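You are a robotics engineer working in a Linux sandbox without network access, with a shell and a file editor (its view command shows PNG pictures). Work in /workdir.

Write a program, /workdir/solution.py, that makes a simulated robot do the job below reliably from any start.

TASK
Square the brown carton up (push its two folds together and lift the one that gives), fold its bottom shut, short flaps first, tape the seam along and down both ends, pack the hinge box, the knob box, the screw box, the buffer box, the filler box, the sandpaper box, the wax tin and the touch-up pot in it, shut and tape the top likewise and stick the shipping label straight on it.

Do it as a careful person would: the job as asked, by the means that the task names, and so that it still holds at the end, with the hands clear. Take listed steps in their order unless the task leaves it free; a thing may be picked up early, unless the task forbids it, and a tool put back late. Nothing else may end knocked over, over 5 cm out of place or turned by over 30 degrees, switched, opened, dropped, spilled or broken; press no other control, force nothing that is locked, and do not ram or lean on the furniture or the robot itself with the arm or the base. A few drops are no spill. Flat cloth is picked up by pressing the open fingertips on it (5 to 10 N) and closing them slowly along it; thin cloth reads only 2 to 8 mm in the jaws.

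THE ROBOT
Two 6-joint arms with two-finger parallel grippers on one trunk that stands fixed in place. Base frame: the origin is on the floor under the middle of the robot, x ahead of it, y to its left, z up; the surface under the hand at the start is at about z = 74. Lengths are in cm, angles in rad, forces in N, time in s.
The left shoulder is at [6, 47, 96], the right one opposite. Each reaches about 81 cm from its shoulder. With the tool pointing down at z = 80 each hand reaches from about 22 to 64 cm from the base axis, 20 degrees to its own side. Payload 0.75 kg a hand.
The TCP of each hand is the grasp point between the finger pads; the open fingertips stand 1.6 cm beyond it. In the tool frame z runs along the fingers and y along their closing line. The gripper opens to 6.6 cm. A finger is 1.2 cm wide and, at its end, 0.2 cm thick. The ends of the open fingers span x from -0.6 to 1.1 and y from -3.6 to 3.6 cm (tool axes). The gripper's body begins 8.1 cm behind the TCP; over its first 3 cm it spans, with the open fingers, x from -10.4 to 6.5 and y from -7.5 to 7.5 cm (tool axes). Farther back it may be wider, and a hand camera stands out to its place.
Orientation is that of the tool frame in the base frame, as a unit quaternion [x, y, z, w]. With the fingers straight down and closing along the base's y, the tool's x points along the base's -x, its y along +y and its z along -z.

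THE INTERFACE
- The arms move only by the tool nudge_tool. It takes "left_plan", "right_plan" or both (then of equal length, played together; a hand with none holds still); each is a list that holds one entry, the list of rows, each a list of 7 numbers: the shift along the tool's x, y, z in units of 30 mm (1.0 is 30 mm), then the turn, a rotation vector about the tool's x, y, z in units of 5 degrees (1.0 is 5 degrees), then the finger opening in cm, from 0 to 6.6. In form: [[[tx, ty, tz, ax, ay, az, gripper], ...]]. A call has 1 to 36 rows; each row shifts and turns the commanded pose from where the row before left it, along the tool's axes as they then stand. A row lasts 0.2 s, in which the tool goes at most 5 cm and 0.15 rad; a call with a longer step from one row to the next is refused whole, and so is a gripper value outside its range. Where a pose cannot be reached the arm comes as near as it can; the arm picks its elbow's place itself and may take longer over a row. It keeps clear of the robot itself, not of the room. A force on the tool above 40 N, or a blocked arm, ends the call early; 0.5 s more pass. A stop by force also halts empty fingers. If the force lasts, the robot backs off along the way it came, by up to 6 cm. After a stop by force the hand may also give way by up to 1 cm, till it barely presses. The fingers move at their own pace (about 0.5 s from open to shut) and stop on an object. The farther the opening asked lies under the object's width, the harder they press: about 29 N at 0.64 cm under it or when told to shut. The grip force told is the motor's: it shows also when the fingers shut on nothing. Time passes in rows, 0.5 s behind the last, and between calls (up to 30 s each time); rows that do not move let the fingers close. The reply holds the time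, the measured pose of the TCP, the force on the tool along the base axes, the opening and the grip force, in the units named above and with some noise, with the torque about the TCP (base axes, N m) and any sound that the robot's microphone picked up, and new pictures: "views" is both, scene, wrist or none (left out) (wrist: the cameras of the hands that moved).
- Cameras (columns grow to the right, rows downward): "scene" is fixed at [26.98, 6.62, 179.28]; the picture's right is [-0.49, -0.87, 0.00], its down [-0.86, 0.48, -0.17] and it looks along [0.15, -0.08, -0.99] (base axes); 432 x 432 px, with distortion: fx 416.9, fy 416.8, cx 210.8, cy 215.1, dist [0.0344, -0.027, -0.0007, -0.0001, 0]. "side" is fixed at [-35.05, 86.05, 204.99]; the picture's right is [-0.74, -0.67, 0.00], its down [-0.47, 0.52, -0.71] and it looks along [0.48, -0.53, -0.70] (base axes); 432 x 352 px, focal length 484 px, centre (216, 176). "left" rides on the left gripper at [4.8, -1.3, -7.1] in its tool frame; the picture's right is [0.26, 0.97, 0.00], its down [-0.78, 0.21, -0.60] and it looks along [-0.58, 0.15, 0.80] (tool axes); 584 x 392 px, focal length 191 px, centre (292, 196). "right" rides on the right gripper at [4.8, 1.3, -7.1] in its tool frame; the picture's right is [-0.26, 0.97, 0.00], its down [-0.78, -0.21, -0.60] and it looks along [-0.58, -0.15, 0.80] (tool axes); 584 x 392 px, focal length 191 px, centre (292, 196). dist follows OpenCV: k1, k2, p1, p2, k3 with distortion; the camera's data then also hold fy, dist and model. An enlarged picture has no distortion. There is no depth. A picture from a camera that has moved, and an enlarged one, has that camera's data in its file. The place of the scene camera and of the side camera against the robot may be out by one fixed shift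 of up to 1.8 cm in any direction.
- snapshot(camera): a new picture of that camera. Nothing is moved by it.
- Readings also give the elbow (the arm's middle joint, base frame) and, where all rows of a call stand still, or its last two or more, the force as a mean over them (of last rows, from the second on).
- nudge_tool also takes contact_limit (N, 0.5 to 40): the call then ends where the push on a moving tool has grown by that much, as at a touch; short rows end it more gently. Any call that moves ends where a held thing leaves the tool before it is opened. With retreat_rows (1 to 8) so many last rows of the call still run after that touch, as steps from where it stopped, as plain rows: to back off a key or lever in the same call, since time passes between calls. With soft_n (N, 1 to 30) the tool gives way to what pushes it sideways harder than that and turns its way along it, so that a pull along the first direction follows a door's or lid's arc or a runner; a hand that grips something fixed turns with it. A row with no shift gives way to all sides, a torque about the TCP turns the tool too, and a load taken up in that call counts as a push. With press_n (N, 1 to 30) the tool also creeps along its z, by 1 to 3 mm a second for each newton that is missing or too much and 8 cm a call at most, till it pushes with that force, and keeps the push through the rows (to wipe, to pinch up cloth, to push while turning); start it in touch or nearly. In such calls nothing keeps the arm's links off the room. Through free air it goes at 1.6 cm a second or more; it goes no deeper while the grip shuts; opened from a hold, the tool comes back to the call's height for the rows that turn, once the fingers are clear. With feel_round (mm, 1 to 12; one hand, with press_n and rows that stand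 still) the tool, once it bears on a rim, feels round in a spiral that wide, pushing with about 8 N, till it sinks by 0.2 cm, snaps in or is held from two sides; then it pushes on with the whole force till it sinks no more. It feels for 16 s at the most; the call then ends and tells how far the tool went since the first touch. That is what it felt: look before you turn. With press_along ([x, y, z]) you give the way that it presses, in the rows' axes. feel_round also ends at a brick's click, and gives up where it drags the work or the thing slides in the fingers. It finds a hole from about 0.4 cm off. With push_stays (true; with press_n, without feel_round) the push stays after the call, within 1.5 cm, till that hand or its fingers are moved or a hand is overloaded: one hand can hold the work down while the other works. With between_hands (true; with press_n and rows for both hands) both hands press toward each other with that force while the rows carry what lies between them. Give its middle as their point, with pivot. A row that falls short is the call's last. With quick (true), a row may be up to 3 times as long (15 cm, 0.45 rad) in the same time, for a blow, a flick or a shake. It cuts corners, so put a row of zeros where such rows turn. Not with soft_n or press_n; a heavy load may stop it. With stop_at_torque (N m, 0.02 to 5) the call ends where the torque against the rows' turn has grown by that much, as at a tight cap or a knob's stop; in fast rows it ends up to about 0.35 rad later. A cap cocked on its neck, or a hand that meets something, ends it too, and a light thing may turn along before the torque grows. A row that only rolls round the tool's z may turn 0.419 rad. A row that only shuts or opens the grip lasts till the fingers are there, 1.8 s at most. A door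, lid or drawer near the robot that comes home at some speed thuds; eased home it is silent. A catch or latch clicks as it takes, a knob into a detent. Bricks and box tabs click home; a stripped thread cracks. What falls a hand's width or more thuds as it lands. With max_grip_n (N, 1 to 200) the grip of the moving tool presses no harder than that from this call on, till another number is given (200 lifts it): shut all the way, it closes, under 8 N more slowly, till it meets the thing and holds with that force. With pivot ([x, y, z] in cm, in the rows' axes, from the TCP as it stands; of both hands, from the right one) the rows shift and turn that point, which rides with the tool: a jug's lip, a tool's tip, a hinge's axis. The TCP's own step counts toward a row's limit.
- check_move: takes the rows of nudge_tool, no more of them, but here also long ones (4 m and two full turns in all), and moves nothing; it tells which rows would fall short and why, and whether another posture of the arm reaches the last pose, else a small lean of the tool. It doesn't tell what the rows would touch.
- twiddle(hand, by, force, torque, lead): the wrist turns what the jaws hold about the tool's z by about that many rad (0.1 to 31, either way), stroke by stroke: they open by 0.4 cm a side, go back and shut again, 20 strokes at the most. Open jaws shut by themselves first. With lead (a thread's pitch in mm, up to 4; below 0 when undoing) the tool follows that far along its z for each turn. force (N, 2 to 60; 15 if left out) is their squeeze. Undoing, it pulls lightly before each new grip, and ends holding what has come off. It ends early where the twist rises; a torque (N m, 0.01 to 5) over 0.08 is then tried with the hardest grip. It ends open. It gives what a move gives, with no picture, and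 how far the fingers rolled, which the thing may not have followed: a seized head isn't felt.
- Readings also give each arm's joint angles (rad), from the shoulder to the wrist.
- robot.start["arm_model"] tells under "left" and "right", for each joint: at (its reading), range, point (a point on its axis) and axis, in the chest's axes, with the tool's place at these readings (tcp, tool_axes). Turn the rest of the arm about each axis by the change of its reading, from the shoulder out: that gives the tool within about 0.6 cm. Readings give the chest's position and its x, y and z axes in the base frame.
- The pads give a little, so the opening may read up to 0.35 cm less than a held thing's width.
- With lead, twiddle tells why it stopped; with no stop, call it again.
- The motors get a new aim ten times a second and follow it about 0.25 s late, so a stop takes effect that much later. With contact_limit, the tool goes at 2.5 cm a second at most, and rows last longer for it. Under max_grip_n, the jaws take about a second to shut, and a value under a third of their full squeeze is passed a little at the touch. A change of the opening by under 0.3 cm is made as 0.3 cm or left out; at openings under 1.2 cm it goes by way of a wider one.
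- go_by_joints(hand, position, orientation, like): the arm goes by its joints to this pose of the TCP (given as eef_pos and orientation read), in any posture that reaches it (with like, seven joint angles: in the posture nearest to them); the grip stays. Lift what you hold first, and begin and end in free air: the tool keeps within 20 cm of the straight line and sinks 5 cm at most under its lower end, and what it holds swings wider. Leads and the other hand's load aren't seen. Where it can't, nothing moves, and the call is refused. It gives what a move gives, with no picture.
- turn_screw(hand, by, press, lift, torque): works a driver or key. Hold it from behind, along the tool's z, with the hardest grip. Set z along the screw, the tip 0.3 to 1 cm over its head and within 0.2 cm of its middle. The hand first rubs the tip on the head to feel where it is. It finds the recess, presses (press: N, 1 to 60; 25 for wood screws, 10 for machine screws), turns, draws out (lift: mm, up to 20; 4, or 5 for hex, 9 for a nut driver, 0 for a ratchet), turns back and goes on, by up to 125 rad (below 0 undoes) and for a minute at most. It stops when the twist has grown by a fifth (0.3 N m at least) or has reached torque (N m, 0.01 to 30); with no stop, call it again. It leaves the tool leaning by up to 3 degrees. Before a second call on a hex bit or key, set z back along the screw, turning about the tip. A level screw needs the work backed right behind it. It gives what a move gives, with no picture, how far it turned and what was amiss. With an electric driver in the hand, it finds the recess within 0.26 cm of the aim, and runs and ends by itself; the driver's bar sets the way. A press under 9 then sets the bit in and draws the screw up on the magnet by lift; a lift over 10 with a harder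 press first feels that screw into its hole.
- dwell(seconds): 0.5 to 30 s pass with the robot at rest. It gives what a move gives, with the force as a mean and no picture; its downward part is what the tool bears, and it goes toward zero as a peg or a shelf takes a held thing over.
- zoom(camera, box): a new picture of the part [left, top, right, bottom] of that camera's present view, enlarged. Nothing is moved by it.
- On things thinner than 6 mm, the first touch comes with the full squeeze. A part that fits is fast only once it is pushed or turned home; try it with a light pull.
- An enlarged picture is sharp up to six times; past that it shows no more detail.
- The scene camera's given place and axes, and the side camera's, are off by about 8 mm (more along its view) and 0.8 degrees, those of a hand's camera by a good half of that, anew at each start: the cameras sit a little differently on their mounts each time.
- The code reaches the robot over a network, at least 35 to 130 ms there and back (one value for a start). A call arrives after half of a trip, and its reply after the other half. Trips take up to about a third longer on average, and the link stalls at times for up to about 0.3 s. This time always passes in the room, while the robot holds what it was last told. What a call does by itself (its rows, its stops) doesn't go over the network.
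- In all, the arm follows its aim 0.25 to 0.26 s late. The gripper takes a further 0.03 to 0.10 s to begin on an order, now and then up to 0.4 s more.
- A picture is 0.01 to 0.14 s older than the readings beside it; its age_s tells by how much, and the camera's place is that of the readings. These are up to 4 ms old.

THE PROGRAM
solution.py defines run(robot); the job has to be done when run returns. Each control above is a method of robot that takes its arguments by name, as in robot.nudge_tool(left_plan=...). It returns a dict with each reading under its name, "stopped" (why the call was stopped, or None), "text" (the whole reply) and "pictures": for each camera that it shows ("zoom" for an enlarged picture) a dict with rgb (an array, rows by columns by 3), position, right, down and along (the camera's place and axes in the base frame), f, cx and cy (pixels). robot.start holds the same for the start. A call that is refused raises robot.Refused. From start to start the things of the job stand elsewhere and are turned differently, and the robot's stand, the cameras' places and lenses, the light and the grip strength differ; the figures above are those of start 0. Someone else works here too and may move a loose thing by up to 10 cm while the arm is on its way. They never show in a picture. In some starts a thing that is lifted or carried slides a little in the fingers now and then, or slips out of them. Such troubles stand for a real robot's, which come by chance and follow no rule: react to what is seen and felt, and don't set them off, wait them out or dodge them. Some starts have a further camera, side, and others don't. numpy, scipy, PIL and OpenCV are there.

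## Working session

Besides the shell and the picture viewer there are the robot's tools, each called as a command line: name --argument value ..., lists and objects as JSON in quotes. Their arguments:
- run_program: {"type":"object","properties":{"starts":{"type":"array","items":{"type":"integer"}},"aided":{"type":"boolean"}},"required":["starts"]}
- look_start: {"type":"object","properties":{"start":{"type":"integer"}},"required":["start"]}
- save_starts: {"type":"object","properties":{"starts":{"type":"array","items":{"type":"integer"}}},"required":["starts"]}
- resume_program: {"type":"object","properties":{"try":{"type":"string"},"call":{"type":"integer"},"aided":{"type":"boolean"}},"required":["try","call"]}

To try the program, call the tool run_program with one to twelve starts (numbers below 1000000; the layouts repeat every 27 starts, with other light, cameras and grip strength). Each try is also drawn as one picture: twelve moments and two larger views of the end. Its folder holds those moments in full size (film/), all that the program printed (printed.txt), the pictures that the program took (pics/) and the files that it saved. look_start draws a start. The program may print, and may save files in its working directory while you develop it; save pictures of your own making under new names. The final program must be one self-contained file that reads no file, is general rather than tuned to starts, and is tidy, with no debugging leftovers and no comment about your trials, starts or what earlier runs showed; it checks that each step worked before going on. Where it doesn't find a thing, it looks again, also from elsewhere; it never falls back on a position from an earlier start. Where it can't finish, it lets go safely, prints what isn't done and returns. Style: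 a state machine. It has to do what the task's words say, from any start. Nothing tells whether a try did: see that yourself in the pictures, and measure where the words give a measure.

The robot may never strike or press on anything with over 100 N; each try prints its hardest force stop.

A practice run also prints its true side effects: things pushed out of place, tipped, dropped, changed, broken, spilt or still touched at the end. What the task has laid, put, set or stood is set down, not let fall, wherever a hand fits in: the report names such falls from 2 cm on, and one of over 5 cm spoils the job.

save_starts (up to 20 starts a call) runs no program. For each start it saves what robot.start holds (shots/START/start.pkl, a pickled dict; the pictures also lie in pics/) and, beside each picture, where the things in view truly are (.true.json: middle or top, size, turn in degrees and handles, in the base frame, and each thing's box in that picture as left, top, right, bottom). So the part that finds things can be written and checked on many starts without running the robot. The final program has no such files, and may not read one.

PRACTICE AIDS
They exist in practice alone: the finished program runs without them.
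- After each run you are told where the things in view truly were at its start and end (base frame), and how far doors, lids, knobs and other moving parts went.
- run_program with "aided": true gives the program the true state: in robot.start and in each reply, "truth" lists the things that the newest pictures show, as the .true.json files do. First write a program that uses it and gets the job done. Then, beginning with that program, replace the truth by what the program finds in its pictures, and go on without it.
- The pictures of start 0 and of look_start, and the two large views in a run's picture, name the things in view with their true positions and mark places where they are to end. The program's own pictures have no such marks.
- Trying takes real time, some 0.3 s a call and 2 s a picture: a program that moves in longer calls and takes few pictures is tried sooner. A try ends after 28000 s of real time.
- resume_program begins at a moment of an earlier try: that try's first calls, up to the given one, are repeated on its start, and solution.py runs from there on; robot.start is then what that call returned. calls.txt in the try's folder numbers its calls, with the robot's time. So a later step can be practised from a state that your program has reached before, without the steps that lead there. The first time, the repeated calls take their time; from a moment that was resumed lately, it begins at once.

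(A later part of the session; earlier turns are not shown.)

```bash
cd /workdir && cat src/a_base.py src/b_shapes.py
```

```text
"""Square up, tape, pack, seal and label the brown carton. Lengths in cm, base frame."""
import re
from collections import Counter, namedtuple
from functools import lru_cache
from itertools import product

import cv2
import numpy as np
from scipy import ndimage
from scipy.spatial import cKDTree
from scipy.spatial.transform import Rotation

LEFT, RIGHT = "left", "right"
SIDE = {LEFT: -1, RIGHT: 1}
TABLE = 74.0
TIP = 1.6
OPEN = 6.6


class Trouble(Exception):
    """A step that could not be done or did not work."""


# ---------------------------------------------------------------- geometry

def vec(*values):
    return np.array(values, float)


EX, EY, EZ = np.eye(3)


def unit(v):
    return np.asarray(v, float) / np.linalg.norm(v)


def turn(axis, degrees):
    return cv2.Rodrigues(unit(axis) * np.radians(degrees))[0]


def rx(degrees):
    c, s = np.cos(np.radians(degrees)), np.sin(np.radians(degrees))
    return np.array([[1, 0, 0], [0, c, -s], [0, s, c]])


def ry(degrees):
    c, s = np.cos(np.radians(degrees)), np.sin(np.radians(degrees))
    return np.array([[c, 0, s], [0, 1, 0], [-s, 0, c]])


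def rz(degrees):
    c, s = np.cos(np.radians(degrees)), np.sin(np.radians(degrees))
    return np.array([[c, -s, 0], [s, c, 0], [0, 0, 1]])


def sind(degrees):
    return np.sin(np.radians(degrees))


def cosd(degrees):
    return np.cos(np.radians(degrees))


def heading(v):
    return np.degrees(np.arctan2(v[1], v[0]))


def wrap(degrees, period=360):
    return (degrees + period / 2) % period - period / 2


def ramp(value, start, end):
    return np.clip((value - start) / (end - start), 0, 1)


def rotvec(R):
    return Rotation.from_matrix(R).as_rotvec()


def from_rotvec(v):
    return cv2.Rodrigues(np.array(v, float))[0]


def axes(z, x):
    """The rotation with this z axis whose x axis is nearest to x."""
    z = unit(z)
    x = unit(np.asarray(x, float) - z * np.dot(x, z))
    return np.c_[x, np.cross(z, x), z]


DOWN = axes(-EZ, -EX)


class Pose:
    def __init__(self, p=(0, 0, 0), R=np.eye(3)):
        self.p, self.R = np.array(p, float), np.array(R, float)

    def __matmul__(self, other):
        if isinstance(other, Pose):
            return Pose(self.p + self.R @ other.p, self.R @ other.R)
        return np.asarray(other, float) @ self.R.T + self.p

    def __add__(self, shift):
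        return Pose(self.p + shift, self.R)

    def inv(self):
        return Pose(-self.R.T @ self.p, self.R.T)

    def ahead(self, cm):
        return self + self.R[:, 2] * cm

    def toward(self, other, part):
        return Pose(self.p + (other.p - self.p) * part, self.R @ from_rotvec(rotvec(self.R.T @ other.R) * part))

    def gap(self, other):
        """Distance in cm and angle in degrees to the other pose."""
        cosine = np.clip((np.trace(self.R.T @ other.R) - 1) / 2, -1, 1)
        return np.linalg.norm(self.p - other.p), np.degrees(np.arccos(cosine))


def tip_at(point, R):
    """The tool pose that has its fingertips at the point."""
    return Pose(point, R).ahead(-TIP)


def on_table(x, y, yaw):
    return Pose((x, y, TABLE), rz(yaw))


# ---------------------------------------------------------------- kinematics (joint angles in degrees)

UPPER_ARM = vec(6, 0, 30)
FOREARM, HAND = 30.0, 20.0
JOINT_LOW = vec(-175, -104, 2, -175, -105, -175)
JOINT_HIGH = vec(175, 70, 178, 175, 126, 175)
FLANGE = np.array([[0, 0, 1], [0, 1, 0], [-1, 0, 0.0]])


def shoulder(hand):
    return vec(6, -47 * SIDE[hand], 96)


def chain(hand, q):
    """Elbow, wrist and tool pose at these joint angles."""
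    s = SIDE[hand]
    upper = rz(s * q[0]) @ ry(q[1])
    fore = upper @ ry(q[2] - 90)
    elbow = shoulder(hand) + upper @ UPPER_ARM
    wrist = elbow + fore[:, 0] * FOREARM
    last = fore @ rx(s * q[3]) @ ry(q[4]) @ rx(s * q[5])
    return elbow, wrist, Pose(wrist + last[:, 0] * HAND, last @ FLANGE)


def forward(hand, q):
    return chain(hand, q)[2]


def postures(hand, pose):
    """Both wrist postures for a tool pose, and how many cm of stretch the arm has to spare."""
    s = SIDE[hand]
    w = pose.p - pose.R[:, 2] * HAND - shoulder(hand)
    d, upper = np.linalg.norm(w), np.linalg.norm(UPPER_ARM)
    bend = np.arctan2(UPPER_ARM[0], UPPER_ARM[2])
    lift = np.arccos(np.clip((upper ** 2 + d * d - FOREARM ** 2) / (2 * upper * d), -1, 1))
    fold = np.arccos(np.clip((d * d - upper ** 2 - FOREARM ** 2) / (2 * upper * FOREARM), -1, 1))
    arm = np.degrees([s * np.arctan2(w[1], w[0]), np.arctan2(np.hypot(w[0], w[1]), w[2]) - lift - bend, fold + bend])
    M = (rz(s * arm[0]) @ ry(arm[1] + arm[2] - 90)).T @ pose.R @ FLANGE.T
    found = [np.r_[arm, np.degrees([s * np.arctan2(f * M[1, 0], -f * M[2, 0]), f * np.arccos(np.clip(M[0, 0], -1, 1)),
                                    s * np.arctan2(f * M[0, 1], f * M[0, 2])])] for f in (1, -1)]
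    return found, upper + FOREARM - d


def inverse(hand, pose, near):
    """The joint angles for a tool pose that continue from `near`."""
    found = [near + wrap(q - near) for q in postures(hand, pose)[0]]
    return min(found, key=lambda q: np.abs(q - near).sum())


def slack(q):
    """Degrees left to the nearest joint limit, the stretched elbow counting as one."""
    return min((q - JOINT_LOW).min(), (JOINT_HIGH - q).min(), q[2] - 28)


def sag_and_friction(hand, q):
    """By how many degrees gravity pulls the joints off their command and friction holds them back."""
    elbow, wrist, tool = chain(hand, q)
    outward = rz(SIDE[hand] * q[0])[:, 0]
    load = (0.5 * elbow + 0.6 * wrist + 0.3 * tool.p - 1.4 * shoulder(hand)) @ outward / 50
    return vec(0, 1.16 * load - 0.4, 0, 0, 0.1, 0), vec(0.15, 0.33 + 0.79 * abs(load), 0.55, 0.3, 0.3, 0.3)


# ---------------------------------------------------------------- motion

class Arm:
    """One arm: its calibration, where it is and what it has been told."""

    def __init__(self, hand, reading):
        self.hand = hand
        self.offsets = np.zeros(6)
        self.play = np.zeros(6)
        self.mount = Pose()
        self.load = None
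        self.gain = np.ones(3)
        self.way = np.zeros(6)
        self.bias = np.zeros(6)
        self.traits = np.tile(vec(0, 1), (6, 1))
        self.doubt = np.tile(np.diag([0.2, 0.3]) ** 2, (6, 1, 1))
        self.read(reading)
        self.grip = min(OPEN, self.opening)
        self.command = self.reported
        self.aim = self.joints.copy()

    def read(self, reading):
        name = self.hand + "_"
        self.joints = np.degrees(np.array(reading[name + "joint angles"])[[0, 1, 3, 4, 5, 6]])
        self.reported = Pose(reading[name + "eef_pos"], Rotation.from_quat(reading[name + "orientation"]).as_matrix())
        self.opening = reading[name + "opening"]
        self.force = np.array(reading[name + "force"])

    @property
    def q(self):
        return self.joints + self.offsets

    @property
    def pose(self):
        """Where the tool truly is."""
        return forward(self.hand, self.q)

    @property
    def goal(self):
        """Where the tool was last sent."""
        return forward(self.hand, self.aim + self.offsets)

    @property
    def tip(self):
        return self.pose.ahead(TIP).p

    def lag(self, q):
        """How far the joints rest from their command, given the way they last moved."""
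        sag, friction = sag_and_friction(self.hand, q)
        return sag + self.traits[:, 0] - self.way * friction * self.traits[:, 1]

    def learn(self):
        """After a move through free air: refines each joint's sag and friction."""
        friction = sag_and_friction(self.hand, self.joints)[1]
        for j, miss in enumerate(self.joints - self.aim + self.bias):
            if abs(self.way[j]) == 1 and abs(miss) < 1.3:
                row = vec(1, -self.way[j] * friction[j])
                gain = self.doubt[j] @ row / (row @ self.doubt[j] @ row + 0.25 ** 2)
                self.traits[j] += gain * miss
                self.doubt[j] += np.diag([0.04, 0.02]) ** 2 - np.outer(gain, row @ self.doubt[j])

    def resting_command(self):
        """The command under which the arm would rest where it is."""
        return forward(self.hand, self.joints - self.lag(self.joints))

    def commands(self, path):
        """Tool commands that lead the joints along a path of true joint angles, in spite of friction."""
        poses = []
        for q in path:
            q = q - self.offsets
            self.way = np.clip(self.way + (q - self.aim) / 0.15, -1, 1)
            self.bias *= np.exp(-np.abs(q - self.aim).max() / 25)
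            self.aim = q
            poses.append(forward(self.hand, q - self.lag(q) - self.bias))
        return poses


class Motion:
    """Moves one or both hands along paths of true tool poses."""

    def __init__(self, robot):
        self.robot = robot
        self.reply = robot.start
        self.heard = Counter()
        self.arms = {hand: Arm(hand, robot.start) for hand in SIDE}

    def take(self, reply):
        self.reply = reply
        self.heard.update(re.findall(r"\w+", " ".join(re.findall(r"heard:(.*)", reply["text"]))))
        for arm in self.arms.values():
            arm.read(reply)
        return reply

    def play(self, commands, **options):
        """Sends tool commands row by row; returns why the robot stopped, or None."""
        rows = {hand: [] for hand in commands}
        ends = {hand: [self.arms[hand].command] for hand in commands}
        for step in zip(*commands.values()):
            gaps = [ends[hand][-1].gap(pose) for hand, pose in zip(commands, step)]
            parts = int(max(max(cm / 4.8, angle / 8.3) for cm, angle in gaps)) + 1
            for hand, pose in zip(commands, step):
                first = ends[hand][-1]
                for k in range(1, parts + 1):
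                    ends[hand].append(first.toward(pose, k / parts))
                    change = ends[hand][-2].inv() @ ends[hand][-1]
                    rows[hand].append([*(change.p / 3), *(np.degrees(rotvec(change.R)) / 5), self.arms[hand].grip])
        count = len(next(iter(rows.values())))
        size = -(-count // -(-count // 36))
        for first in range(0, count, size):
            plans = {hand + "_plan": [np.array(rows[hand][first:first + size]).tolist()] for hand in rows}
            reply = self.take(self.robot.nudge_tool(**plans, **options))
            short = re.search(r".*out of reach.*", reply["text"])
            stopped = reply["stopped"] or short and short.group()
            if stopped:
                self.resume(stopped, {hand: poses[first:first + size + 1] for hand, poses in ends.items()})
                return stopped
        for hand in commands:
            self.arms[hand].command = ends[hand][-1]
        return None

    def resume(self, why, ends):
        """Finds where the commands stand after a stop."""
        row = re.search(r"row (\d+)", why)
        for hand, poses in ends.items():
            arm = self.arms[hand]
            k = min(int(row.group(1)), len(poses) - 1) if row else 0
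            arm.command = arm.reported
            if "out of reach" in why:
                arm.command = arm.resting_command() if hand + " hand out of reach" in self.reply["text"] else poses[k]
            elif row and "row's line" in why:
                way = poses[k].p - poses[k - 1].p
                arm.command = poses[k]
                if np.linalg.norm(way) > 0.02:
                    arm.command = poses[k] + unit(way) * (unit(way) @ (arm.reported.p - poses[k].p))
            arm.aim = arm.joints.copy()

    def trace(self, paths, free=True, **options):
        """Follows paths of true joint angles, one row for each entry; `free` if nothing pushes back."""
        joints = np.stack([np.vstack([self.arms[hand].aim + self.arms[hand].offsets, path])
                           for hand, path in paths.items()])
        parts = np.ceil(np.abs(np.diff(joints, axis=1)).max(axis=(0, 2)) / 11 + 1e-6).astype(int)
        stopped = self.play({hand: self.arms[hand].commands(
            [q for a, b, n in zip(path, path[1:], parts) for q in np.linspace(a, b, n + 1)[1:]])
            for hand, path in zip(paths, joints)}, **options)
        if free and not stopped:
            for hand in paths:
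                self.arms[hand].learn()
        return stopped

    def move(self, speed=3.0, spin=7.0, **options):
        """Goes straight through the tool poses given as left= and right=, at `speed` cm a row."""
        legs = {hand: options.pop(hand) for hand in SIDE if hand in options}
        legs = {hand: [self.arms[hand].goal] + ([way] if isinstance(way, Pose) else list(way))
                for hand, way in legs.items()}
        paths = {hand: [self.arms[hand].aim + self.arms[hand].offsets] for hand in legs}
        for k in range(max(map(len, legs.values())) - 1):
            pairs = {hand: (way[min(k, len(way) - 1)], way[min(k + 1, len(way) - 1)]) for hand, way in legs.items()}
            gaps = [a.gap(b) for a, b in pairs.values()]
            count = max(1, int(np.ceil(max(max(cm / speed, angle / spin) for cm, angle in gaps) - 1e-3)))
            for hand, (a, b) in pairs.items():
                for i in range(1, count + 1):
                    paths[hand].append(inverse(hand, a.toward(b, i / count), paths[hand][-1]))
        return self.trace({hand: path[1:] for hand, path in paths.items()}, **options)

    def swing(self, **options):
        """Goes by the joints to the true joint angles given as left= and right=."""
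        goals = {hand: options.pop(hand) for hand in SIDE if hand in options}
        starts = {hand: self.arms[hand].aim + self.arms[hand].offsets for hand in goals}
        count = max(int(np.max(np.abs(goals[hand] - starts[hand]) / vec(4, 4, 5, 7, 7, 8))) + 1 for hand in goals)
        return self.trace({hand: np.linspace(starts[hand], goals[hand], count + 1)[1:] for hand in goals}, **options)

    def settle(self, *hands, within=0.25, tries=3):
        """In free air: takes out what is left between each tool and its goal."""
        for _ in range(tries):
            commands = {}
            for hand in hands:
                arm = self.arms[hand]
                cm, angle = arm.pose.gap(arm.goal)
                error = arm.joints - arm.aim
                if cm > 1.5 or angle > 3:
                    arm.command = arm.resting_command()
                    arm.bias = np.zeros(6)
                elif cm > within or angle > 5 * within:
                    arm.bias = np.clip(arm.bias + 0.8 * error, -2, 2)
                else:
                    continue
                arm.way = np.where(np.abs(error) > 0.3, -0.8 * np.sign(error), arm.way)
                commands[hand] = arm.commands([arm.aim + arm.offsets] * 2)
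            if not commands:
                return
            self.play(commands)

    def jaws(self, rows=3, **options):
        """Sets the finger openings given as left= and right=."""
        hands = [hand for hand in SIDE if hand in options]
        for hand in hands:
            self.arms[hand].grip = options.pop(hand)
        return self.play({hand: [self.arms[hand].command] * rows for hand in hands}, **options)


# ---------------------------------------------------------------- shapes

LONG, WIDE, HIGH, FLAP = 12.15, 8.65, 5.05, 8.5
LABEL_LONG, LABEL_WIDE, FEEDER_HIGH = 5.7, 3.8, 7.5


class Block:
    """An upright or tilted box, for keeping clear of it."""

    def __init__(self, name, pose, half):
        self.name, self.pose, self.half = name, pose, np.array(half, float)
        self.low, self.high = pose.p - abs(pose.R) @ self.half, pose.p + abs(pose.R) @ self.half

    @classmethod
    def around(cls, name, pose, points):
        low, high = points.min(axis=0), points.max(axis=0)
        return cls(name, pose @ Pose((low + high) / 2), (high - low) / 2)

    def distance(self, points):
        out = self.excess((points - self.pose.p) @ self.pose.R)
        return np.linalg.norm(np.maximum(out, 0), axis=-1) + np.minimum(out.max(axis=-1), 0)

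    def excess(self, local):
        return np.abs(local) - self.half


class Cylinder(Block):
    def excess(self, local):
        return np.stack([np.hypot(local[..., 0], local[..., 1]), np.abs(local[..., 2])], axis=-1) - self.half[[0, 2]]


def lofted(*sections):
    """Points on the skin of a body given by cross-sections (z, x low, x high, y low, y high)."""
    sections = np.array(sections, float)
    points = []
    for a, b in zip(sections, sections[1:]):
        for z, x0, x1, y0, y1 in np.linspace(a, b, int(np.abs(b - a).max() / 1.2) + 2):
            points += [(x, y, z) for x in np.linspace(x0, x1, int((x1 - x0) / 1.3) + 2)
                       for y in np.linspace(y0, y1, int((y1 - y0) / 1.3) + 2)
                       if x in (x0, x1) or y in (y0, y1) or z == sections[0, 0]]
    return np.unique(np.round(points, 2), axis=0)


FINGER = lofted((TIP, -0.4, 0.9, 0, 0.15), (-4, -2.4, 2.6, 0.45, 2.4), (-5.5, -2.9, 2.9, 0.55, 2.6), (-7.5, -2, 2, 0.7, 2.6))
BODY = {"rail": lofted((-7.5, -2, 2, -7.6, 7.6), (-10.3, -2.4, 2.4, -7.6, 7.6)),
        "wrist": lofted((-8.8, -3.9, 3.2, -2.2, 2.2), (-13.6, -3.9, 3, -2.5, 2.5), (-22, -3, 3, -3, 3)),
        "housing": lofted((-9.7, -10.4, -10, -2.3, 2.3), (-11.4, -11.4, -4, -2.3, 2.3),
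                          (-12.3, -11.8, -4, -2.3, 2.3), (-14.2, -8.2, -4, -2.3, 2.3)),
        "camera": lofted((-7, 3, 6.1, -2.4, 2.4), (-9.2, 3, 6.1, -2.4, 2.4))}


def fingers(opening):
    one = FINGER + EY * opening / 2
    return np.vstack([one, one * vec(1, -1, 1)])


@lru_cache
def hull(opening):
    """Points on the whole hand."""
    return np.vstack([fingers(opening), *BODY.values()])


def corners(low, high):
    return np.array([(x, y, z) for x in (low[0], high[0]) for y in (low[1], high[1]) for z in (low[2], high[2])], float)


def patch(x0, x1, y0, y1):
    """Points that cover a level rectangle."""
    return np.array([(x, y, 0) for x in np.linspace(x0, x1, int((x1 - x0) / 1.5) + 2)
                     for y in np.linspace(y0, y1, int((y1 - y0) / 1.5) + 2)])


def drum(centre, radius, low, high):
    return np.array([centre + radius * rz(a)[:, 0] + z * EZ for a in range(0, 360, 20) for z in (low, high)])


def flap_pose(top, end, side, degrees):
    """Frame on the hinge of the flap at an end or a side (-1 or 1): z along the flap, x out of its outer face."""
    hinge = Pose(vec(side * WIDE, end * LONG, 0.3 * abs(side)), rz(heading((side, end))))
    return top @ hinge @ Pose(R=ry(-degrees))


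LYING, BOTTOM_UP, UPRIGHT = "lying", "bottom up", "upright"


class Carton:
    """The opened carton. `top` lies in the mouth that is worked on, z out of it, y along the seam, square to
    the long wall at +x. `flaps` are the angles at that mouth: the short ones at -y and +y, the long at -x and +x."""

    def __init__(self, stance, x, y, yaw, shear=0.0, *flaps):
        self.stance, self.shear, self.flaps = stance, shear, tuple(flaps or (0, 0, 0, 0))
        self.values = vec(x, y, yaw, shear, *self.flaps)
        self.depth = 2 * HIGH + FLAP * (stance != UPRIGHT)
        self.foot = on_table(x, y, yaw)
        self.top = self.foot + EZ * (self.depth + 0.1 * (stance == UPRIGHT))
        if stance == LYING:
            self.top = self.foot @ Pose((-HIGH, 0, WIDE * (2 * cosd(shear) - 1)), ry(-90))

    def folded(self, *flaps):
        return Carton(self.stance, *self.values[:4], *flaps)

    def sheared(self, shear, turned=0):
        """The carton lying on the same spot, sheared so and turned by so much."""
        x, y, _ = self.foot @ vec(0, 2 * WIDE * (sind(self.shear) - sind(shear)), 0)
        return Carton(LYING, x, y, self.values[2] + turned, shear)

    def around(self):
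        """Like cartons, shifted and turned about this one."""
        return [self] + [Carton(self.stance, *(self.values + np.r_[x, y, yaw, np.zeros(5)]))
                         for x, y in ((0, 0), (7, 0), (0, 7), (-7, 0), (0, -7)) for yaw in (-25, 25)]

    def panels(self):
        """The corners of the four walls and the four flaps."""
        back = np.array([(WIDE, -LONG, 0), (WIDE, LONG, 0)])
        front = back + 2 * WIDE * vec(-cosd(self.shear), sind(self.shear), 0)
        edges = np.array([(front[0], back[0]), (back[1], front[1]), (front[1], front[0]), back])
        along = edges[:, 1] - edges[:, 0]
        inward = np.cross(EZ, along) / np.linalg.norm(along, axis=1, keepdims=True)
        angles = np.array(self.flaps)[:, None]
        hinges = edges + 0.3 * EZ * vec(0, 0, 1, 1)[:, None, None]
        tips = hinges + FLAP * (inward * sind(angles) + EZ * cosd(angles))[:, None]
        walls = np.concatenate([edges, edges - EZ * self.depth], axis=1)
        return self.top @ np.concatenate([walls, np.concatenate([hinges, tips], axis=1)])

    def shapes(self):
        panels = self.panels()
        return [*panels, *([panels[:2, 2:].reshape(-1, 3)] if self.stance == UPRIGHT else [])]

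    def blocks(self):
        return [Block("carton", Pose((b + c) / 2, axes(c - a, b - a)),
                      (np.linalg.norm(b - a) / 2, 0.15, np.linalg.norm(c - a) / 2)) for a, b, c, _ in self.panels()]

    def points(self):
        u, v = np.mgrid[0:1:9j, 0:1:7j].reshape(2, -1, 1)
        return np.vstack([a + u * (b - a) + v * (c - a) for a, b, c, _ in self.panels()])


ROLLER = vec(14.1, -5.15, 0)
ROLL, ROLL_RADIUS = vec(3.85, 0.7, 0), 5.3
GUN_HIGH = 2.9
GUN = np.vstack([drum(ROLL, ROLL_RADIUS, -2.9, 2.5), drum(ROLL, ROLL_RADIUS, -1, 1), drum(ROLLER, 1.2, -2.6, 2.6),
                 [vec(x, -1.7 + y, z) for x in np.arange(-15, -1.5, 1.2) for y in (-1.1, 1.1) for z in (-1.7, 1.7)]])
```

```bash
cd /workdir && cat src/d_plan.py
```

```text
# ---------------------------------------------------------------- rating ways

BENCH_TOP = Block("bench", Pose((70, 0, TABLE - 4)), (48, 100, 4))
STAND = Block("robot's stand", Pose((0, 0, 70)), (15.5, 70, 13.5))
SLEEVE = 3.2 * np.vstack([np.eye(3), -np.eye(3)])
PLENTY = 4.0


def clearance(points, obstacles):
    """The least distance of the points from the obstacles, PLENTY at most."""
    low, high, least = points.min(axis=0) - PLENTY, points.max(axis=0) + PLENTY, PLENTY
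    for obstacle in obstacles:
        if (obstacle.low < high).all() and (obstacle.high > low).all():
            near = points[((points > obstacle.low - least) & (points < obstacle.high + least)).all(axis=1)]
            least = max(-1, min(least, obstacle.distance(near).min(initial=PLENTY)))
    return least


def arm_points(hand, q, opening, load=None):
    elbow, wrist, tool = chain(hand, q)
    forearm = (np.linspace(elbow, wrist, 9)[:, None] + SLEEVE).reshape(-1, 3)
    return np.vstack([tool @ hull(opening), forearm, *([] if load is None else [tool @ load])])


def arm_blocks(arm):
    elbow, wrist, tool = chain(arm.hand, arm.q)
    parts = [fingers(arm.grip), *BODY.values(), *([] if arm.load is None else [arm.load])]
    forearm = Block("other arm", Pose((elbow + wrist) / 2, axes(wrist - elbow, EZ + 0.1 * EX)), (3.5, 3.5, FOREARM / 2))
    return [forearm] + [Block.around("other arm", tool, part) for part in parts]


def ease(q):
    """Degrees left before the arm is at a limit, stretched, folded or straight in its wrist."""
    return min(slack(q), abs(q[4]) - 12, 165 - q[2], q[2] - 36)


def soft(share):
    """A merit that is full at 1 and falls steeply under 0.3."""
    return min(share, 1) - 4 * max(0.3 - share, 0)


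def rate(hand, poses, opening=0, obstacles=(), posture=0, enough=1.5):
    """The merit of a row of tool poses, 2 at best and under 0 if the arm or the room hardly allow them."""
    path = [postures(hand, poses[0])[0][posture]]
    for pose in poses[1:]:
        path.append(inverse(hand, pose, path[-1]))
    least = min(map(ease, path))
    if least < -3:
        return 5 * least / 8 - 6
    room = min(clearance(arm_points(hand, q, opening), obstacles) for q in path) if obstacles else PLENTY
    merits = soft(least / 8), soft(room / enough)
    return sum(merits) if min(merits) > 0 else min(merits) + min(max(merits), 0)


def best_of(options, merit):
    """The highest merit among the options, and that option."""
    return max(((merit(*option), option) for option in options), key=lambda pair: pair[0])


def joint_line(*stops):
    path = []
    for a, b in zip(stops, stops[1:]):
        path += list(np.linspace(a, b, int(np.max(np.abs(b - a) / vec(4, 4, 5, 7, 7, 8))) + 2)[1:])
    return path


def raised(hand, q, height):
    """The posture with the wrist at least so high and the tool turned the same."""
    _, wrist, tool = chain(hand, q)
    out = wrist - shoulder(hand)
    up = max(out[2], height - shoulder(hand)[2])
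    inward = min(1, np.sqrt(max(56 ** 2 - up ** 2, 0)) / np.hypot(*out[:2]))
    return np.clip(inverse(hand, tool + (np.r_[out[:2] * inward, up] - out), q), JOINT_LOW + 5, JOINT_HIGH - 5)


def route(arm, goal, obstacles):
    """A path of joint angles to the goal that keeps clear of the obstacles."""
    hand, start = arm.hand, arm.aim + arm.offsets

    def room(q):
        return clearance(arm_points(hand, q, arm.grip, arm.load), obstacles)

    def shortfall(path):
        ends = [forward(hand, q).p for q in (start, goal)]
        for q in path:
            away = [np.linalg.norm(forward(hand, q).p - end) for end in ends]
            yield min(2.2, *(have - 0.3 + cm / 6 for have, cm in zip(end_room, away))) - room(q)

    def detours():
        yield []
        for height in (104, 110, 116, 123, 130):
            up, down = raised(hand, start, height), raised(hand, goal, height)
            yield from ([up], [down], [up, down])
        dice = np.random.default_rng(0)
        for _ in range(120):
            height = dice.uniform(105, 132)
            middle = start + (goal - start) * dice.uniform(0, 1, 6) + dice.normal(0, 1, 6) * vec(14, 10, 12, 12, 14, 0)
            yield [raised(hand, q, height) for q in (start, np.clip(middle, JOINT_LOW + 8, JOINT_HIGH - 15), goal)]

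    end_room, least, best = (room(start), room(goal)), np.inf, None
    for stops in detours():
        path, worst = joint_line(start, *stops, goal), 0
        for lack in shortfall(path):
            worst = max(worst, lack)
            if worst >= least:
                break
        else:
            least, best = worst, path
            if worst == 0:
                break
    if least > 2:
        raise Trouble(f"the {hand} arm has no free way")
    return best


# ---------------------------------------------------------------- looking

def stance(x, y, z, head, pitch, roll=0):
    return tip_at((x, y, z), rz(head) @ ry(-pitch) @ DOWN @ rz(roll))


SURVEY = [(stance(31, 15, 103, -30, -5), stance(31, -15, 103, 30, -5)),
          (stance(34, 32, 106, 5, 0), stance(36, -42, 102, -10, 0)),
          (stance(47, 28, 106, -70, 35, -45), stance(48, -36, 104, 80, 35, 50)),
          (stance(55, 17, 99, -10, 18), stance(58, -26, 99, 10, 18)),
          (stance(44, 13, 95, 25, 8), stance(44, -14, 95, -25, 8)),
          (stance(30, 14, 92, -15, 50), stance(30, -14, 92, 15, 50)),
          (stance(24, 20, 112, 25, 30, 40), stance(24, -20, 112, -25, 30, -40)),
          (stance(38, 11, 110, -75, 30), stance(38, -11, 110, 75, 30))]
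PARKED = {hand: stance(28, -33 * side, 110, 50 * side, 0) for hand, side in SIDE.items()}
LENS, CLEAR_VIEW = vec(4.8, 0, -7.1), 9


def vantage(arm, target, eyes, obstacles):
    """The merit and pose of the best way to have the target in clear view from one of these places."""
    def pose(eye, roll):
        R = axes(target - eye, shoulder(arm.hand) - eye - 20 * EZ) @ rz(roll) @ ry(CLEAR_VIEW)
        return Pose(eye - R @ LENS, R)

    def merit(eye, roll):
        change = np.abs(postures(arm.hand, pose(eye, roll))[0][0] - arm.q).max()
        return rate(arm.hand, [pose(eye, roll)], OPEN, obstacles, enough=PLENTY) - change / 400

    value, option = best_of(product(eyes, range(-90, 91, 30)), merit)
    return value, pose(*option)


def eyes_above(hand, target, distance):
    home = heading(shoulder(hand) - target)
    return [target + rz(home + aside) @ ry(lean) @ EZ * distance for lean in (10, 30, 50) for aside in (-40, 0, 40)]


# ---------------------------------------------------------------- squaring and standing up

class Squaring:
    """The left fingers stop fold A while the right ones lead fold C up and over, so far that the carton springs
    back to square; on the way it is pushed `shift` to the right. A flat carton (`start` 0) only gives if the tips
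    of the shut fingers squeeze it right on its two crease lines; one that gapes is taken in the open fork."""

    STOPPED, LAST = 92, 142
    CREASES = {LEFT: 0.25, RIGHT: 0.9}

    def __init__(self, blank, start, shift, x=0.0):
        self.blank, self.start, self.shift, self.x = blank, start, shift, x
        self.stop_style, self.lead_style = (27, 27, 0), (22, 0)
        self.gap, self.squeeze = (4.0, 0.8) if start else (0, 3.3)
        self.heights = dict(self.CREASES)

    def frame(self, angle):
        return self.blank @ Pose((0, -self.shift * ramp(angle, np.clip(self.start, 30, 60), 85), 0))

    def carton(self, angle, reached=0):
        frame = self.frame(max(angle, reached))
        return Carton(LYING, *(frame @ vec(0, -2 * WIDE * cosd(angle), 0))[:2], heading(frame.R[:, 0]), 90 - angle)

    def press(self, angle):
        """How far each hand aims into the carton."""
        return np.interp(angle, (12, 30, 50), (self.squeeze / 2, 0.8, 0.4))

    def stop(self, angle, out=None):
        least, most, pitch = self.stop_style
        R = ry(-pitch * ramp(angle, 20, 60)) @ rx(-np.clip(angle - 43, least, most)) @ DOWN
        _, y, z = (tip_at((0, 0, 0), R) @ hull(0)).T
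        inside = (-y - z / np.tan(np.radians(max(angle, 20))))[z < 2 * WIDE * sind(max(angle, 20))].max()
        out = max(inside, 0.2) + (-self.press(angle) if out is None else out)
        height = np.interp(angle, (15, 40), (self.heights[LEFT], self.heights[LEFT] - 0.3))
        return self.frame(angle) @ tip_at((self.x, FOLD_A + out, height), R)

    def lead(self, angle, out=None, reached=0):
        tilt, pitch = self.lead_style
        along = vec(0, -cosd(angle), sind(angle))
        ridge = vec(self.x, HINGE_B, 0.3) + 17.1 * along
        if self.start:
            tilt = np.interp(angle, (40, 90, 150), (28 + tilt, 30, 10))
            inner = 1 / cosd(tilt) if angle + tilt < 90 else cosd(tilt) + sind(tilt) * cosd(angle) / sind(angle)
            R = ry(-pitch) @ rx(tilt) @ DOWN
            sunk = np.interp(angle, (45, 80, 110, 140), (0, 1, 1, 0.3))
            tip = ridge + vec(0, self.gap * inner, -sunk) - R[:, 1] * self.gap / 2
        else:
            R = ry(-pitch * ramp(angle, 30, 90)) @ rx(np.interp(angle, (30, 90, 150), (tilt, 24, 18))) @ DOWN
            tip = ridge + vec(0, -0.2, np.interp(angle, (0, 6), (self.heights[RIGHT] - 0.3, 0)))
            tip += unit(vec(self.x, FOLD_A, 0.3) - ridge) * (self.press(angle) if out is None else -out)
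            tip -= along * np.interp(angle, (8, 40, 85, 105, 135), (0, 0.4, 0.9, 0.9, 0.2))
        return self.frame(max(angle, reached)) @ tip_at(tip, R)

    def angles(self, last, step):
        return np.linspace(self.start, last, int((last - self.start) / step) + 2)

    def stop_way(self):
        beside = self.stop(self.start, 1.3) + -self.CREASES[LEFT] * EZ
        return [beside + 7 * EZ, beside, *map(self.stop, self.angles(self.STOPPED, 16))]

    def lead_way(self):
        beside = self.lead(self.start).ahead(-1.5) if self.start else self.lead(0, 1.3) + -self.CREASES[RIGHT] * EZ
        above = beside.ahead(-3) + 3 * EZ if self.start else beside + 7 * EZ
        return [above, beside, *map(self.lead, self.angles(self.LAST, 20))]

    def sweep(self):
        angles = self.angles(self.LAST + 3, 10)
        return np.vstack([self.carton(max(a, 3)).points() for a in angles] + [self.carton(60, self.LAST).points()])

    def room(self):
        """The points near the bench that the carton and the hands pass through."""
        hands = [pose @ hull(0) for pose in self.stop_way()[1::2]] + [self.lead_way()[1] @ hull(self.gap)]
        points = np.vstack([self.sweep(), *hands])
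        return points[points[:, 2] < TABLE + 9]

    def choose_styles(self, obstacles):
        def left(*style):
            self.stop_style = style
            return rate(LEFT, self.stop_way(), 0, obstacles, enough=1.2) + (style[0] + style[1]) / 200 - style[2] / 100

        def right(*style):
            self.lead_style = style
            return rate(RIGHT, self.lead_way(), self.gap, obstacles) + style[0] / 40 - style[1] / 100 - 0.5

        tilts = [(27, 40), (27, 27)] + [(14, 36), (14, 20), (4, 20)] * bool(self.start)
        a, self.stop_style = best_of([(*tilt, pitch) for tilt in tilts for pitch in (0, 15)], left)
        b, self.lead_style = best_of(product((22, 14, 9) if self.start else (27, 20), (0, 12, 24, 34)), right)
        return min(a, b) + (a + b) / 4


def plan_squaring(blank, start, obstacles, goods=(), slide=False):
    """The merit and the plan. The goods can be set aside and, with `slide`, the flat carton be slid to a better
    place first; it should come to lie where both arms work well."""
    def place(pull, push, shift):
        plan = Squaring(blank @ Pose((-pull, push, 0)), start, shift)
        x, y, _ = plan.frame(plan.LAST).p
        room = plan.room()
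        effort = (pull + push) / 15 + 0.5 * bool(pull + push) + shift / 60
        effort += 0.4 * sum(clearance(room, good.blocks()) < 0.9 for good in goods)
        return 1.5 * soft(clearance(room, obstacles) / 1.4) - abs(x - 40) / 25 - abs(y + 10) / 25 - effort, plan

    slides = product((0, 3, 6, 9), (0, 2.5, 4.5, 6.5)) if slide else [(0, 0)]
    places = [place(*way, shift) for way in slides for shift in range(0, 10 if start else 25, 3)]
    plans = [(merit - abs(x) / 20, Squaring(plan.blank, start, plan.shift, x))
             for merit, plan in sorted(places, key=lambda pair: -pair[0])[:8] for x in (0, -2.5, 2)]
    return max(((merit + plan.choose_styles(obstacles), plan) for merit, plan in plans), key=lambda pair: pair[0])


def plan_sliding(blank, goal, obstacles):
    """The hand and its way that drag the flat carton along under the open fingertips."""
    def way(hand, roll, pitch):
        R = ry(-pitch) @ DOWN @ rz(roll)
        return [pose @ tip_at((0, HINGE_B + 3.5, 0), R) for pose in (blank, blank.toward(goal, 1.25))]

    options = product(SIDE, (0, -45, 45, -90, 90), (0, 15))
    option = best_of(options, lambda *o: rate(o[0], [way(*o)[0] + 7 * EZ, *way(*o)], 5, obstacles) - abs(o[1]) / 300 - o[2] / 30)[1]
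    return option[0], way(*option)


def end_tool(hand, tilt):
    """The tool closing across the seam, tilted from straight down to point away from this hand's end."""
    return axes((0, SIDE[hand] * sind(tilt), -cosd(tilt)), (0, -SIDE[hand], 0))


class Standing:
    """The left hand pinches the upper long flap of the lying carton and stands the carton on its other flaps."""

    MIDDLE = Pose((0, 0, -HIGH))

    def __init__(self, carton, goal, swing, lift, early):
        self.carton, self.goal, self.lift, self.early = carton, goal, lift, early
        self.pinch = Pose((WIDE, 1, 7.4), end_tool(LEFT, swing))
        self.held = flap_pose(Pose(), 0, 1, -4) @ flap_pose(Pose(), 0, 1, 0).inv() @ self.pinch

    def approach(self):
        grasp = self.carton.top @ self.pinch
        return [grasp + self.carton.foot.R @ vec(-4.5, 2.5, 0.4), grasp]

    def tops(self):
        first, last = self.carton.top @ self.MIDDLE + self.lift * EZ, self.goal.top @ self.MIDDLE + 5 * EZ
        return [Pose(first.toward(last, min(1, part * self.early)).p, first.toward(last, part).R) @ self.MIDDLE.inv()
                for part in np.linspace(0, 1, 11)]

    def carry(self):
        return [top @ self.held for top in self.tops()]

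    def merit(self, obstacles):
        body = self.carton.top.inv() @ self.carton.points()
        room = min(clearance(top @ body, obstacles) for top in self.tops())
        return min(rate(LEFT, [*self.approach(), *self.carry(), self.goal.top @ self.pinch], 4, obstacles), 2 * soft(room / 2.5))


def plan_standing(carton, work, obstacles):
    def plan(swing, lift, early, yaw):
        return Standing(carton, Carton(BOTTOM_UP, *work.p[:2], yaw), swing, lift, early)

    merit, option = best_of(product((35, 25, 45, 55), (10, 13), (1, 2.5), (45, 35)),
                            lambda *o: plan(*o).merit(obstacles) - abs(o[0] - 35) / 100 - o[1] / 100 - o[2] / 50 + o[3] / 100)
    return merit, plan(*option)


# ---------------------------------------------------------------- flaps and tape

SHORT_ARC = [(6 * sind(a) - 0.3 * cosd(a), 6 * cosd(a) + 0.2 * sind(a)) for a in range(0, 61, 10)] + \
            [(5.3, 2), (5.3, 1), (5.2, 0), (4.8, -1), (4.3, -2.5), (3.6, -4)]


def short_pusher(carton, hand, inward, up, gap=6.4, squared=0.0):
    """The inner fingertip so far in from this hand's short flap's hinge; the outer finger straddles the wall."""
    side = SIDE[hand]
    hinge = Pose((WIDE, -side * LONG, 0), rz(-carton.shear * (1 - squared))) @ Pose((-WIDE, 0, 0), rz(90 - 90 * side))
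    return carton.top @ hinge @ tip_at((2.5, inward - gap / 2, up), ry(-15) @ DOWN)


def long_pusher(top, hand, angle, out=0.0, radius=6.3, shift=(0, 0, 0)):
    """The open fingertips on this hand's long flap."""
    side = -SIDE[hand]
    flap = flap_pose(top, 0, side, angle)
    tilt, twist = (45, np.interp(angle, (0, 80), (-28, 0))) if hand == LEFT else (33, 0)
    R = turn(flap.R[:, 0], twist) @ top.R @ rz(90 + 90 * side) @ ry(-tilt) @ DOWN
    return tip_at(flap @ vec(0.5 + out, 0, radius) + top.R @ shift, R)


def seam_holder(top, up):
    """The open left hand, a finger on each long flap."""
    return top @ tip_at((0, 7, up), end_tool(LEFT, 35))


GUN_GRIP = Pose((-4.1, -1.7, GUN_HIGH - 0.55), DOWN @ rz(180))
GUN_HANGING = Pose((-4.6, -1.7, -0.7), axes((0.78, 0, -0.625), (0.6, 0, 0.8)))
TAPE_CELLS, ROLLER_OFF = 13, vec(-0.3, -0.6, 0.7)


def gun_at(top, y, z, lean):
    """The gun with its roller on the seam at y and z, its handle leaning toward +y."""
    R = rx(-lean) @ np.c_[-EZ, -EY, -EX]
    return top @ Pose(vec(0, y, z) + ROLLER_OFF - R @ ROLLER, R)


def plan_gun_grip(gun, home, obstacles):
    """The tool's pose in the gun's frame for taking it where it lies and laying it back at `home`."""
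    def grip(twist, pitch):
        return Pose(GUN_GRIP.p, ry(-pitch) @ rz(twist) @ GUN_GRIP.R)

    def merit(twist, pitch):
        way = [grip(twist, pitch) + up for up in (vec(0, 0, 0), 5 * EZ, vec(-4, 0, 14))]
        reach = min(rate(RIGHT, [place @ pose for pose in way], 5, obstacles) for place in (gun, home))
        return reach - abs(twist) / 20 - abs(pitch) / 30

    return grip(*best_of(product((0, -6, 6, -12, 12), (0, -8, 8)), merit)[1])


def plan_tape_start(top, obstacles):
    """How far the gun may lean out at the first end wall."""
    def merit(lean):
        return min(0.8, *(clearance(gun_at(top, -15.3, z, lean) @ GUN, obstacles) for z in (-4, 0))) - lean / 100

    return best_of(product((-40, -35, -30, -25)), merit)[1][0]


# ---------------------------------------------------------------- turning over

def squeezers(bottom, out, aslant=0.0, steep=0.0):
    """Both hands on the end walls; `bottom` lies in the taped bottom, z toward the top."""
    poses = {}
    for hand, swing, pitch in ((LEFT, 41 * aslant, 25 * steep - 12 * aslant), (RIGHT, 19 * aslant, 22 * steep)):
        side, lean = SIDE[hand], rx(-SIDE[hand] * pitch) @ rz(swing)
        up = EZ * 2.5 * (1 if pitch >= 0 else -1)
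        tip = vec(0, -side * (LONG + out + 0.5 * abs(sind(swing))), 6.4) + up - lean @ up
        poses[hand] = bottom @ tip_at(tip, lean @ axes((0, side, 0), EX))
    return poses


def needed_room(work, packing):
    """Points that the carton and the hands pass just over the bench once the carton stands."""
    outline = patch(-WIDE, WIDE, -LONG, LONG) + 1.5 * EZ
    points = [work.toward(packing, part) @ outline for part in np.linspace(0, 1, 8)]
    points += [pose @ hull(5) for out in (0, 1.8) for pose in squeezers(packing, out, 0, 1).values()]
    points = np.vstack(points)
    return points[points[:, 2] < TABLE + 6]


# ---------------------------------------------------------------- goods

FLOOR, HOVER = 0.6, 6.0
LONG_ENDS, SHORT_ENDS, ON_TOP = [(3.5, 1), (3.5, -1)], [(-3.5, 1), (-3.5, -1)], (3, 0)
SLOTS = {"filler box": LONG_ENDS, "sandpaper box": LONG_ENDS, "buffer box": [*SHORT_ENDS, ON_TOP],
         "wax tin": [*SHORT_ENDS, ON_TOP], "screw box": [*SHORT_ENDS, ON_TOP], "hinge box": [(3.7, 0)],
         "knob box": [(-3.7, 0.3), (-3.7, -0.3)], "touch-up pot": [(-3.7, 0.3), (-3.7, -0.3)]}
Pick = namedtuple("Pick", "hand pitch yaw lean")


def item_grip(item, pitch, yaw=0.0, lean=0.0):
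    """The tool in the item's frame, closing across its width."""
    R = rz(yaw) @ rx(lean) @ ry(-pitch) @ DOWN
    tips = max(0.6 + 2.6 * abs(sind(lean)), item.height - 2.3) + 0.3 * abs(sind(pitch))
    return Pose(EZ * (tips - TIP * R[2, 2]) + R[:, 1] * R[2, 1] * (item.height / 2 - tips - TIP) - 0.25 * R[:, 0], R)


def wide_for(item, spare=2.2):
    return round(min(OPEN, item.width + spare), 1)


def pick_options(item, obstacles):
    """For each hand and pitch, the best way to take the item with its merit, best first."""
    period = 15 if item.round else 90 if item.length < item.width + 0.5 else 180
    found = []
    for hand, pitch in product(SIDE, range(-48, 49, 6)):
        def merit(yaw, off, lean):
            grasp = item.pose @ item_grip(item, pitch, yaw + off, lean)
            above = [grasp, grasp + 4 * EZ]
            return rate(hand, above, wide_for(item, 2.2 + abs(off) / 20), obstacles, enough=1.2) - abs(off) / 30 - abs(lean) / 15

        value, style = best_of(product(range(0, 360, period), [0] if item.round else (0, -12, 12, -24, 24), [0]), merit)
        if value < 0.8 and not item.round:
            value, style = best_of(product(range(0, 360, period), (0, -12, 12, -24, 24), (0, -9, 9, -17, 17)), merit)
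        if value > -2.5:
            found.append((value - abs(pitch) / 80, Pick(hand, pitch, style[0] + style[1], style[2])))
    return sorted(found, reverse=True)


def in_slot(foot, item, place, facing, lean, nod):
    """The held item's frame at its place; it leans so that the hand stays between the flaps."""
    x, y, z = place
    R = ry(-np.sign(x) * lean) @ rz(-90 * facing) @ ry(-nod)
    return foot @ Pose((x, y, z + item.width / 2 * sind(lean) + item.length / 2 * abs(sind(nod))), R)


def way_into(foot, hand, place, release):
    """Tool poses from over the carton's flaps down to the release."""
    over = Pose(foot @ vec(0, place[1] * 0.3, 24), release.R)
    for _ in range(10):
        if ease(postures(hand, over)[0][0]) < 4:
            over = Pose(over.p, turn(np.cross(EZ, shoulder(hand) - over.p), 4) @ over.R)
    return [over, release + (8.5 - place[2]) * EZ, release]


def plan_packing(item, picks, foot, place, obstacles):
    """The merit, the best of the picks and the way of holding the item at its place (facing, lean, nod)."""
    def merit(pick, facing, lean, nod):
        release = in_slot(foot, item, place, facing, lean, nod) @ item_grip(item, pick.pitch)
        way = [release + (8.5 - place[2]) * part * EZ for part in (0, 0.5, 1)]
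        return rate(pick.hand, way, wide_for(item, 1.2), obstacles, enough=0.7) - abs(nod) / 25 - lean / 100

    found = (-np.inf, None, None)
    for taking, pick in picks:
        if taking + 1.85 + min(taking, 1.85) > found[0]:
            placing, style = best_of(product([pick], (1, -1), (15, 19, 23), (0, -8, 8, -14, 14)), merit)
            found = max(found, (taking + placing + min(taking, placing), pick, style[1:]), key=lambda one: one[0])
    return found


def plan_setting_aside(item, busy, clutter, obstacles):
    """The merit, the pick and the held item's frame at a free place, away from the `busy` points."""
    places = np.mgrid[24:66:1.5, -60:44:1.5, TABLE + 1:TABLE + 2].reshape(3, -1).T
    free = np.min([cKDTree(busy[:, :2]).query(places[:, :2])[0] + 0.5, clutter.margin(places) + 1,
                   *(obstacle.distance(places) for obstacle in obstacles)], axis=0) - np.hypot(item.length, item.width) / 2

    found = (-np.inf, None, None)
    for taking, pick in pick_options(item, obstacles)[:10]:
        stretch = np.linalg.norm((places - shoulder(pick.hand))[:, :2], axis=1)
        liking = 1.5 * np.minimum(free / 2.5, 1) - np.maximum(stretch - 52, 0) / 14 - np.maximum(26 - stretch, 0) / 10
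        liking -= np.linalg.norm(places - item.pose.p, axis=1) / 150
        liking[(free < 0.3) | (stretch > 57 + 20 * abs(sind(pick.pitch)))] = -np.inf
        for _ in range(5):
            k = liking.argmax()
            if taking + 2 + min(taking, 2) + liking[k] <= found[0]:
                break
            spot, outward = places[k, :2], heading(places[k] - shoulder(pick.hand))

            def merit(aside):
                release = on_table(*spot, outward + aside) @ item_grip(item, pick.pitch)
                return rate(pick.hand, [release, release + 4 * EZ], wide_for(item), obstacles) - abs(wrap(aside, 180)) / 90

            placing, (aside,) = best_of(product(range(-180, 180, 30)), merit)
            found = max(found, (taking + placing + min(taking, placing) + liking[k], pick, on_table(*spot, outward + aside)),
                        key=lambda one: one[0])
            liking[np.linalg.norm(places - places[k], axis=1) < 5] = -np.inf
    return found


# ---------------------------------------------------------------- the label

LABEL_WAY = [(15, 6, 1.2), (15, 4.3, 1.2), (17, 3, 0.55), (21, 1.5, 0.1), (25, 0.5, 0)]
LABEL_OFF = [(25, 1.1, -2), (27, 2.5, -3.5), (38, 7, -3.5)]


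def label_tool(sheet, swing, pitch, up=0.0, ahead=0.0):
    """The tool that pinches the free end of a label lying at `sheet`."""
    return sheet @ tip_at((1.5 - LABEL_LONG + ahead, 0, up), rz(swing) @ ry(pitch) @ axes(EX, EY))


def label_place(top):
    return top @ Pose((3.8, 0, 0.3), rz(-90))


def plan_label(label, top, obstacles, carton):
    """The merit, and the swing and pitch at which the right hand takes the label."""
    sheet = label + FEEDER_HIGH * EZ

    def merit(swing, pitch):
        pinch = label_tool(sheet, swing, pitch)
        back = sheet.R @ rz(swing) @ -EX
        laying = [label_tool(label_place(top), swing, *step) for step in ((15, 10, 1.2), *LABEL_WAY[::4], *LABEL_OFF)]
        return min(rate(RIGHT, [pinch + 3.5 * back, pinch, pinch + 4 * back + 11 * EZ], 2.5, obstacles + carton, 1, 1.0),
                   rate(RIGHT, laying, 0, obstacles, 1)) - abs(swing) / 80 - abs(pitch - 15) / 50

    return best_of(product(range(-30, 51, 10), (15, 21, 27)), merit)
```

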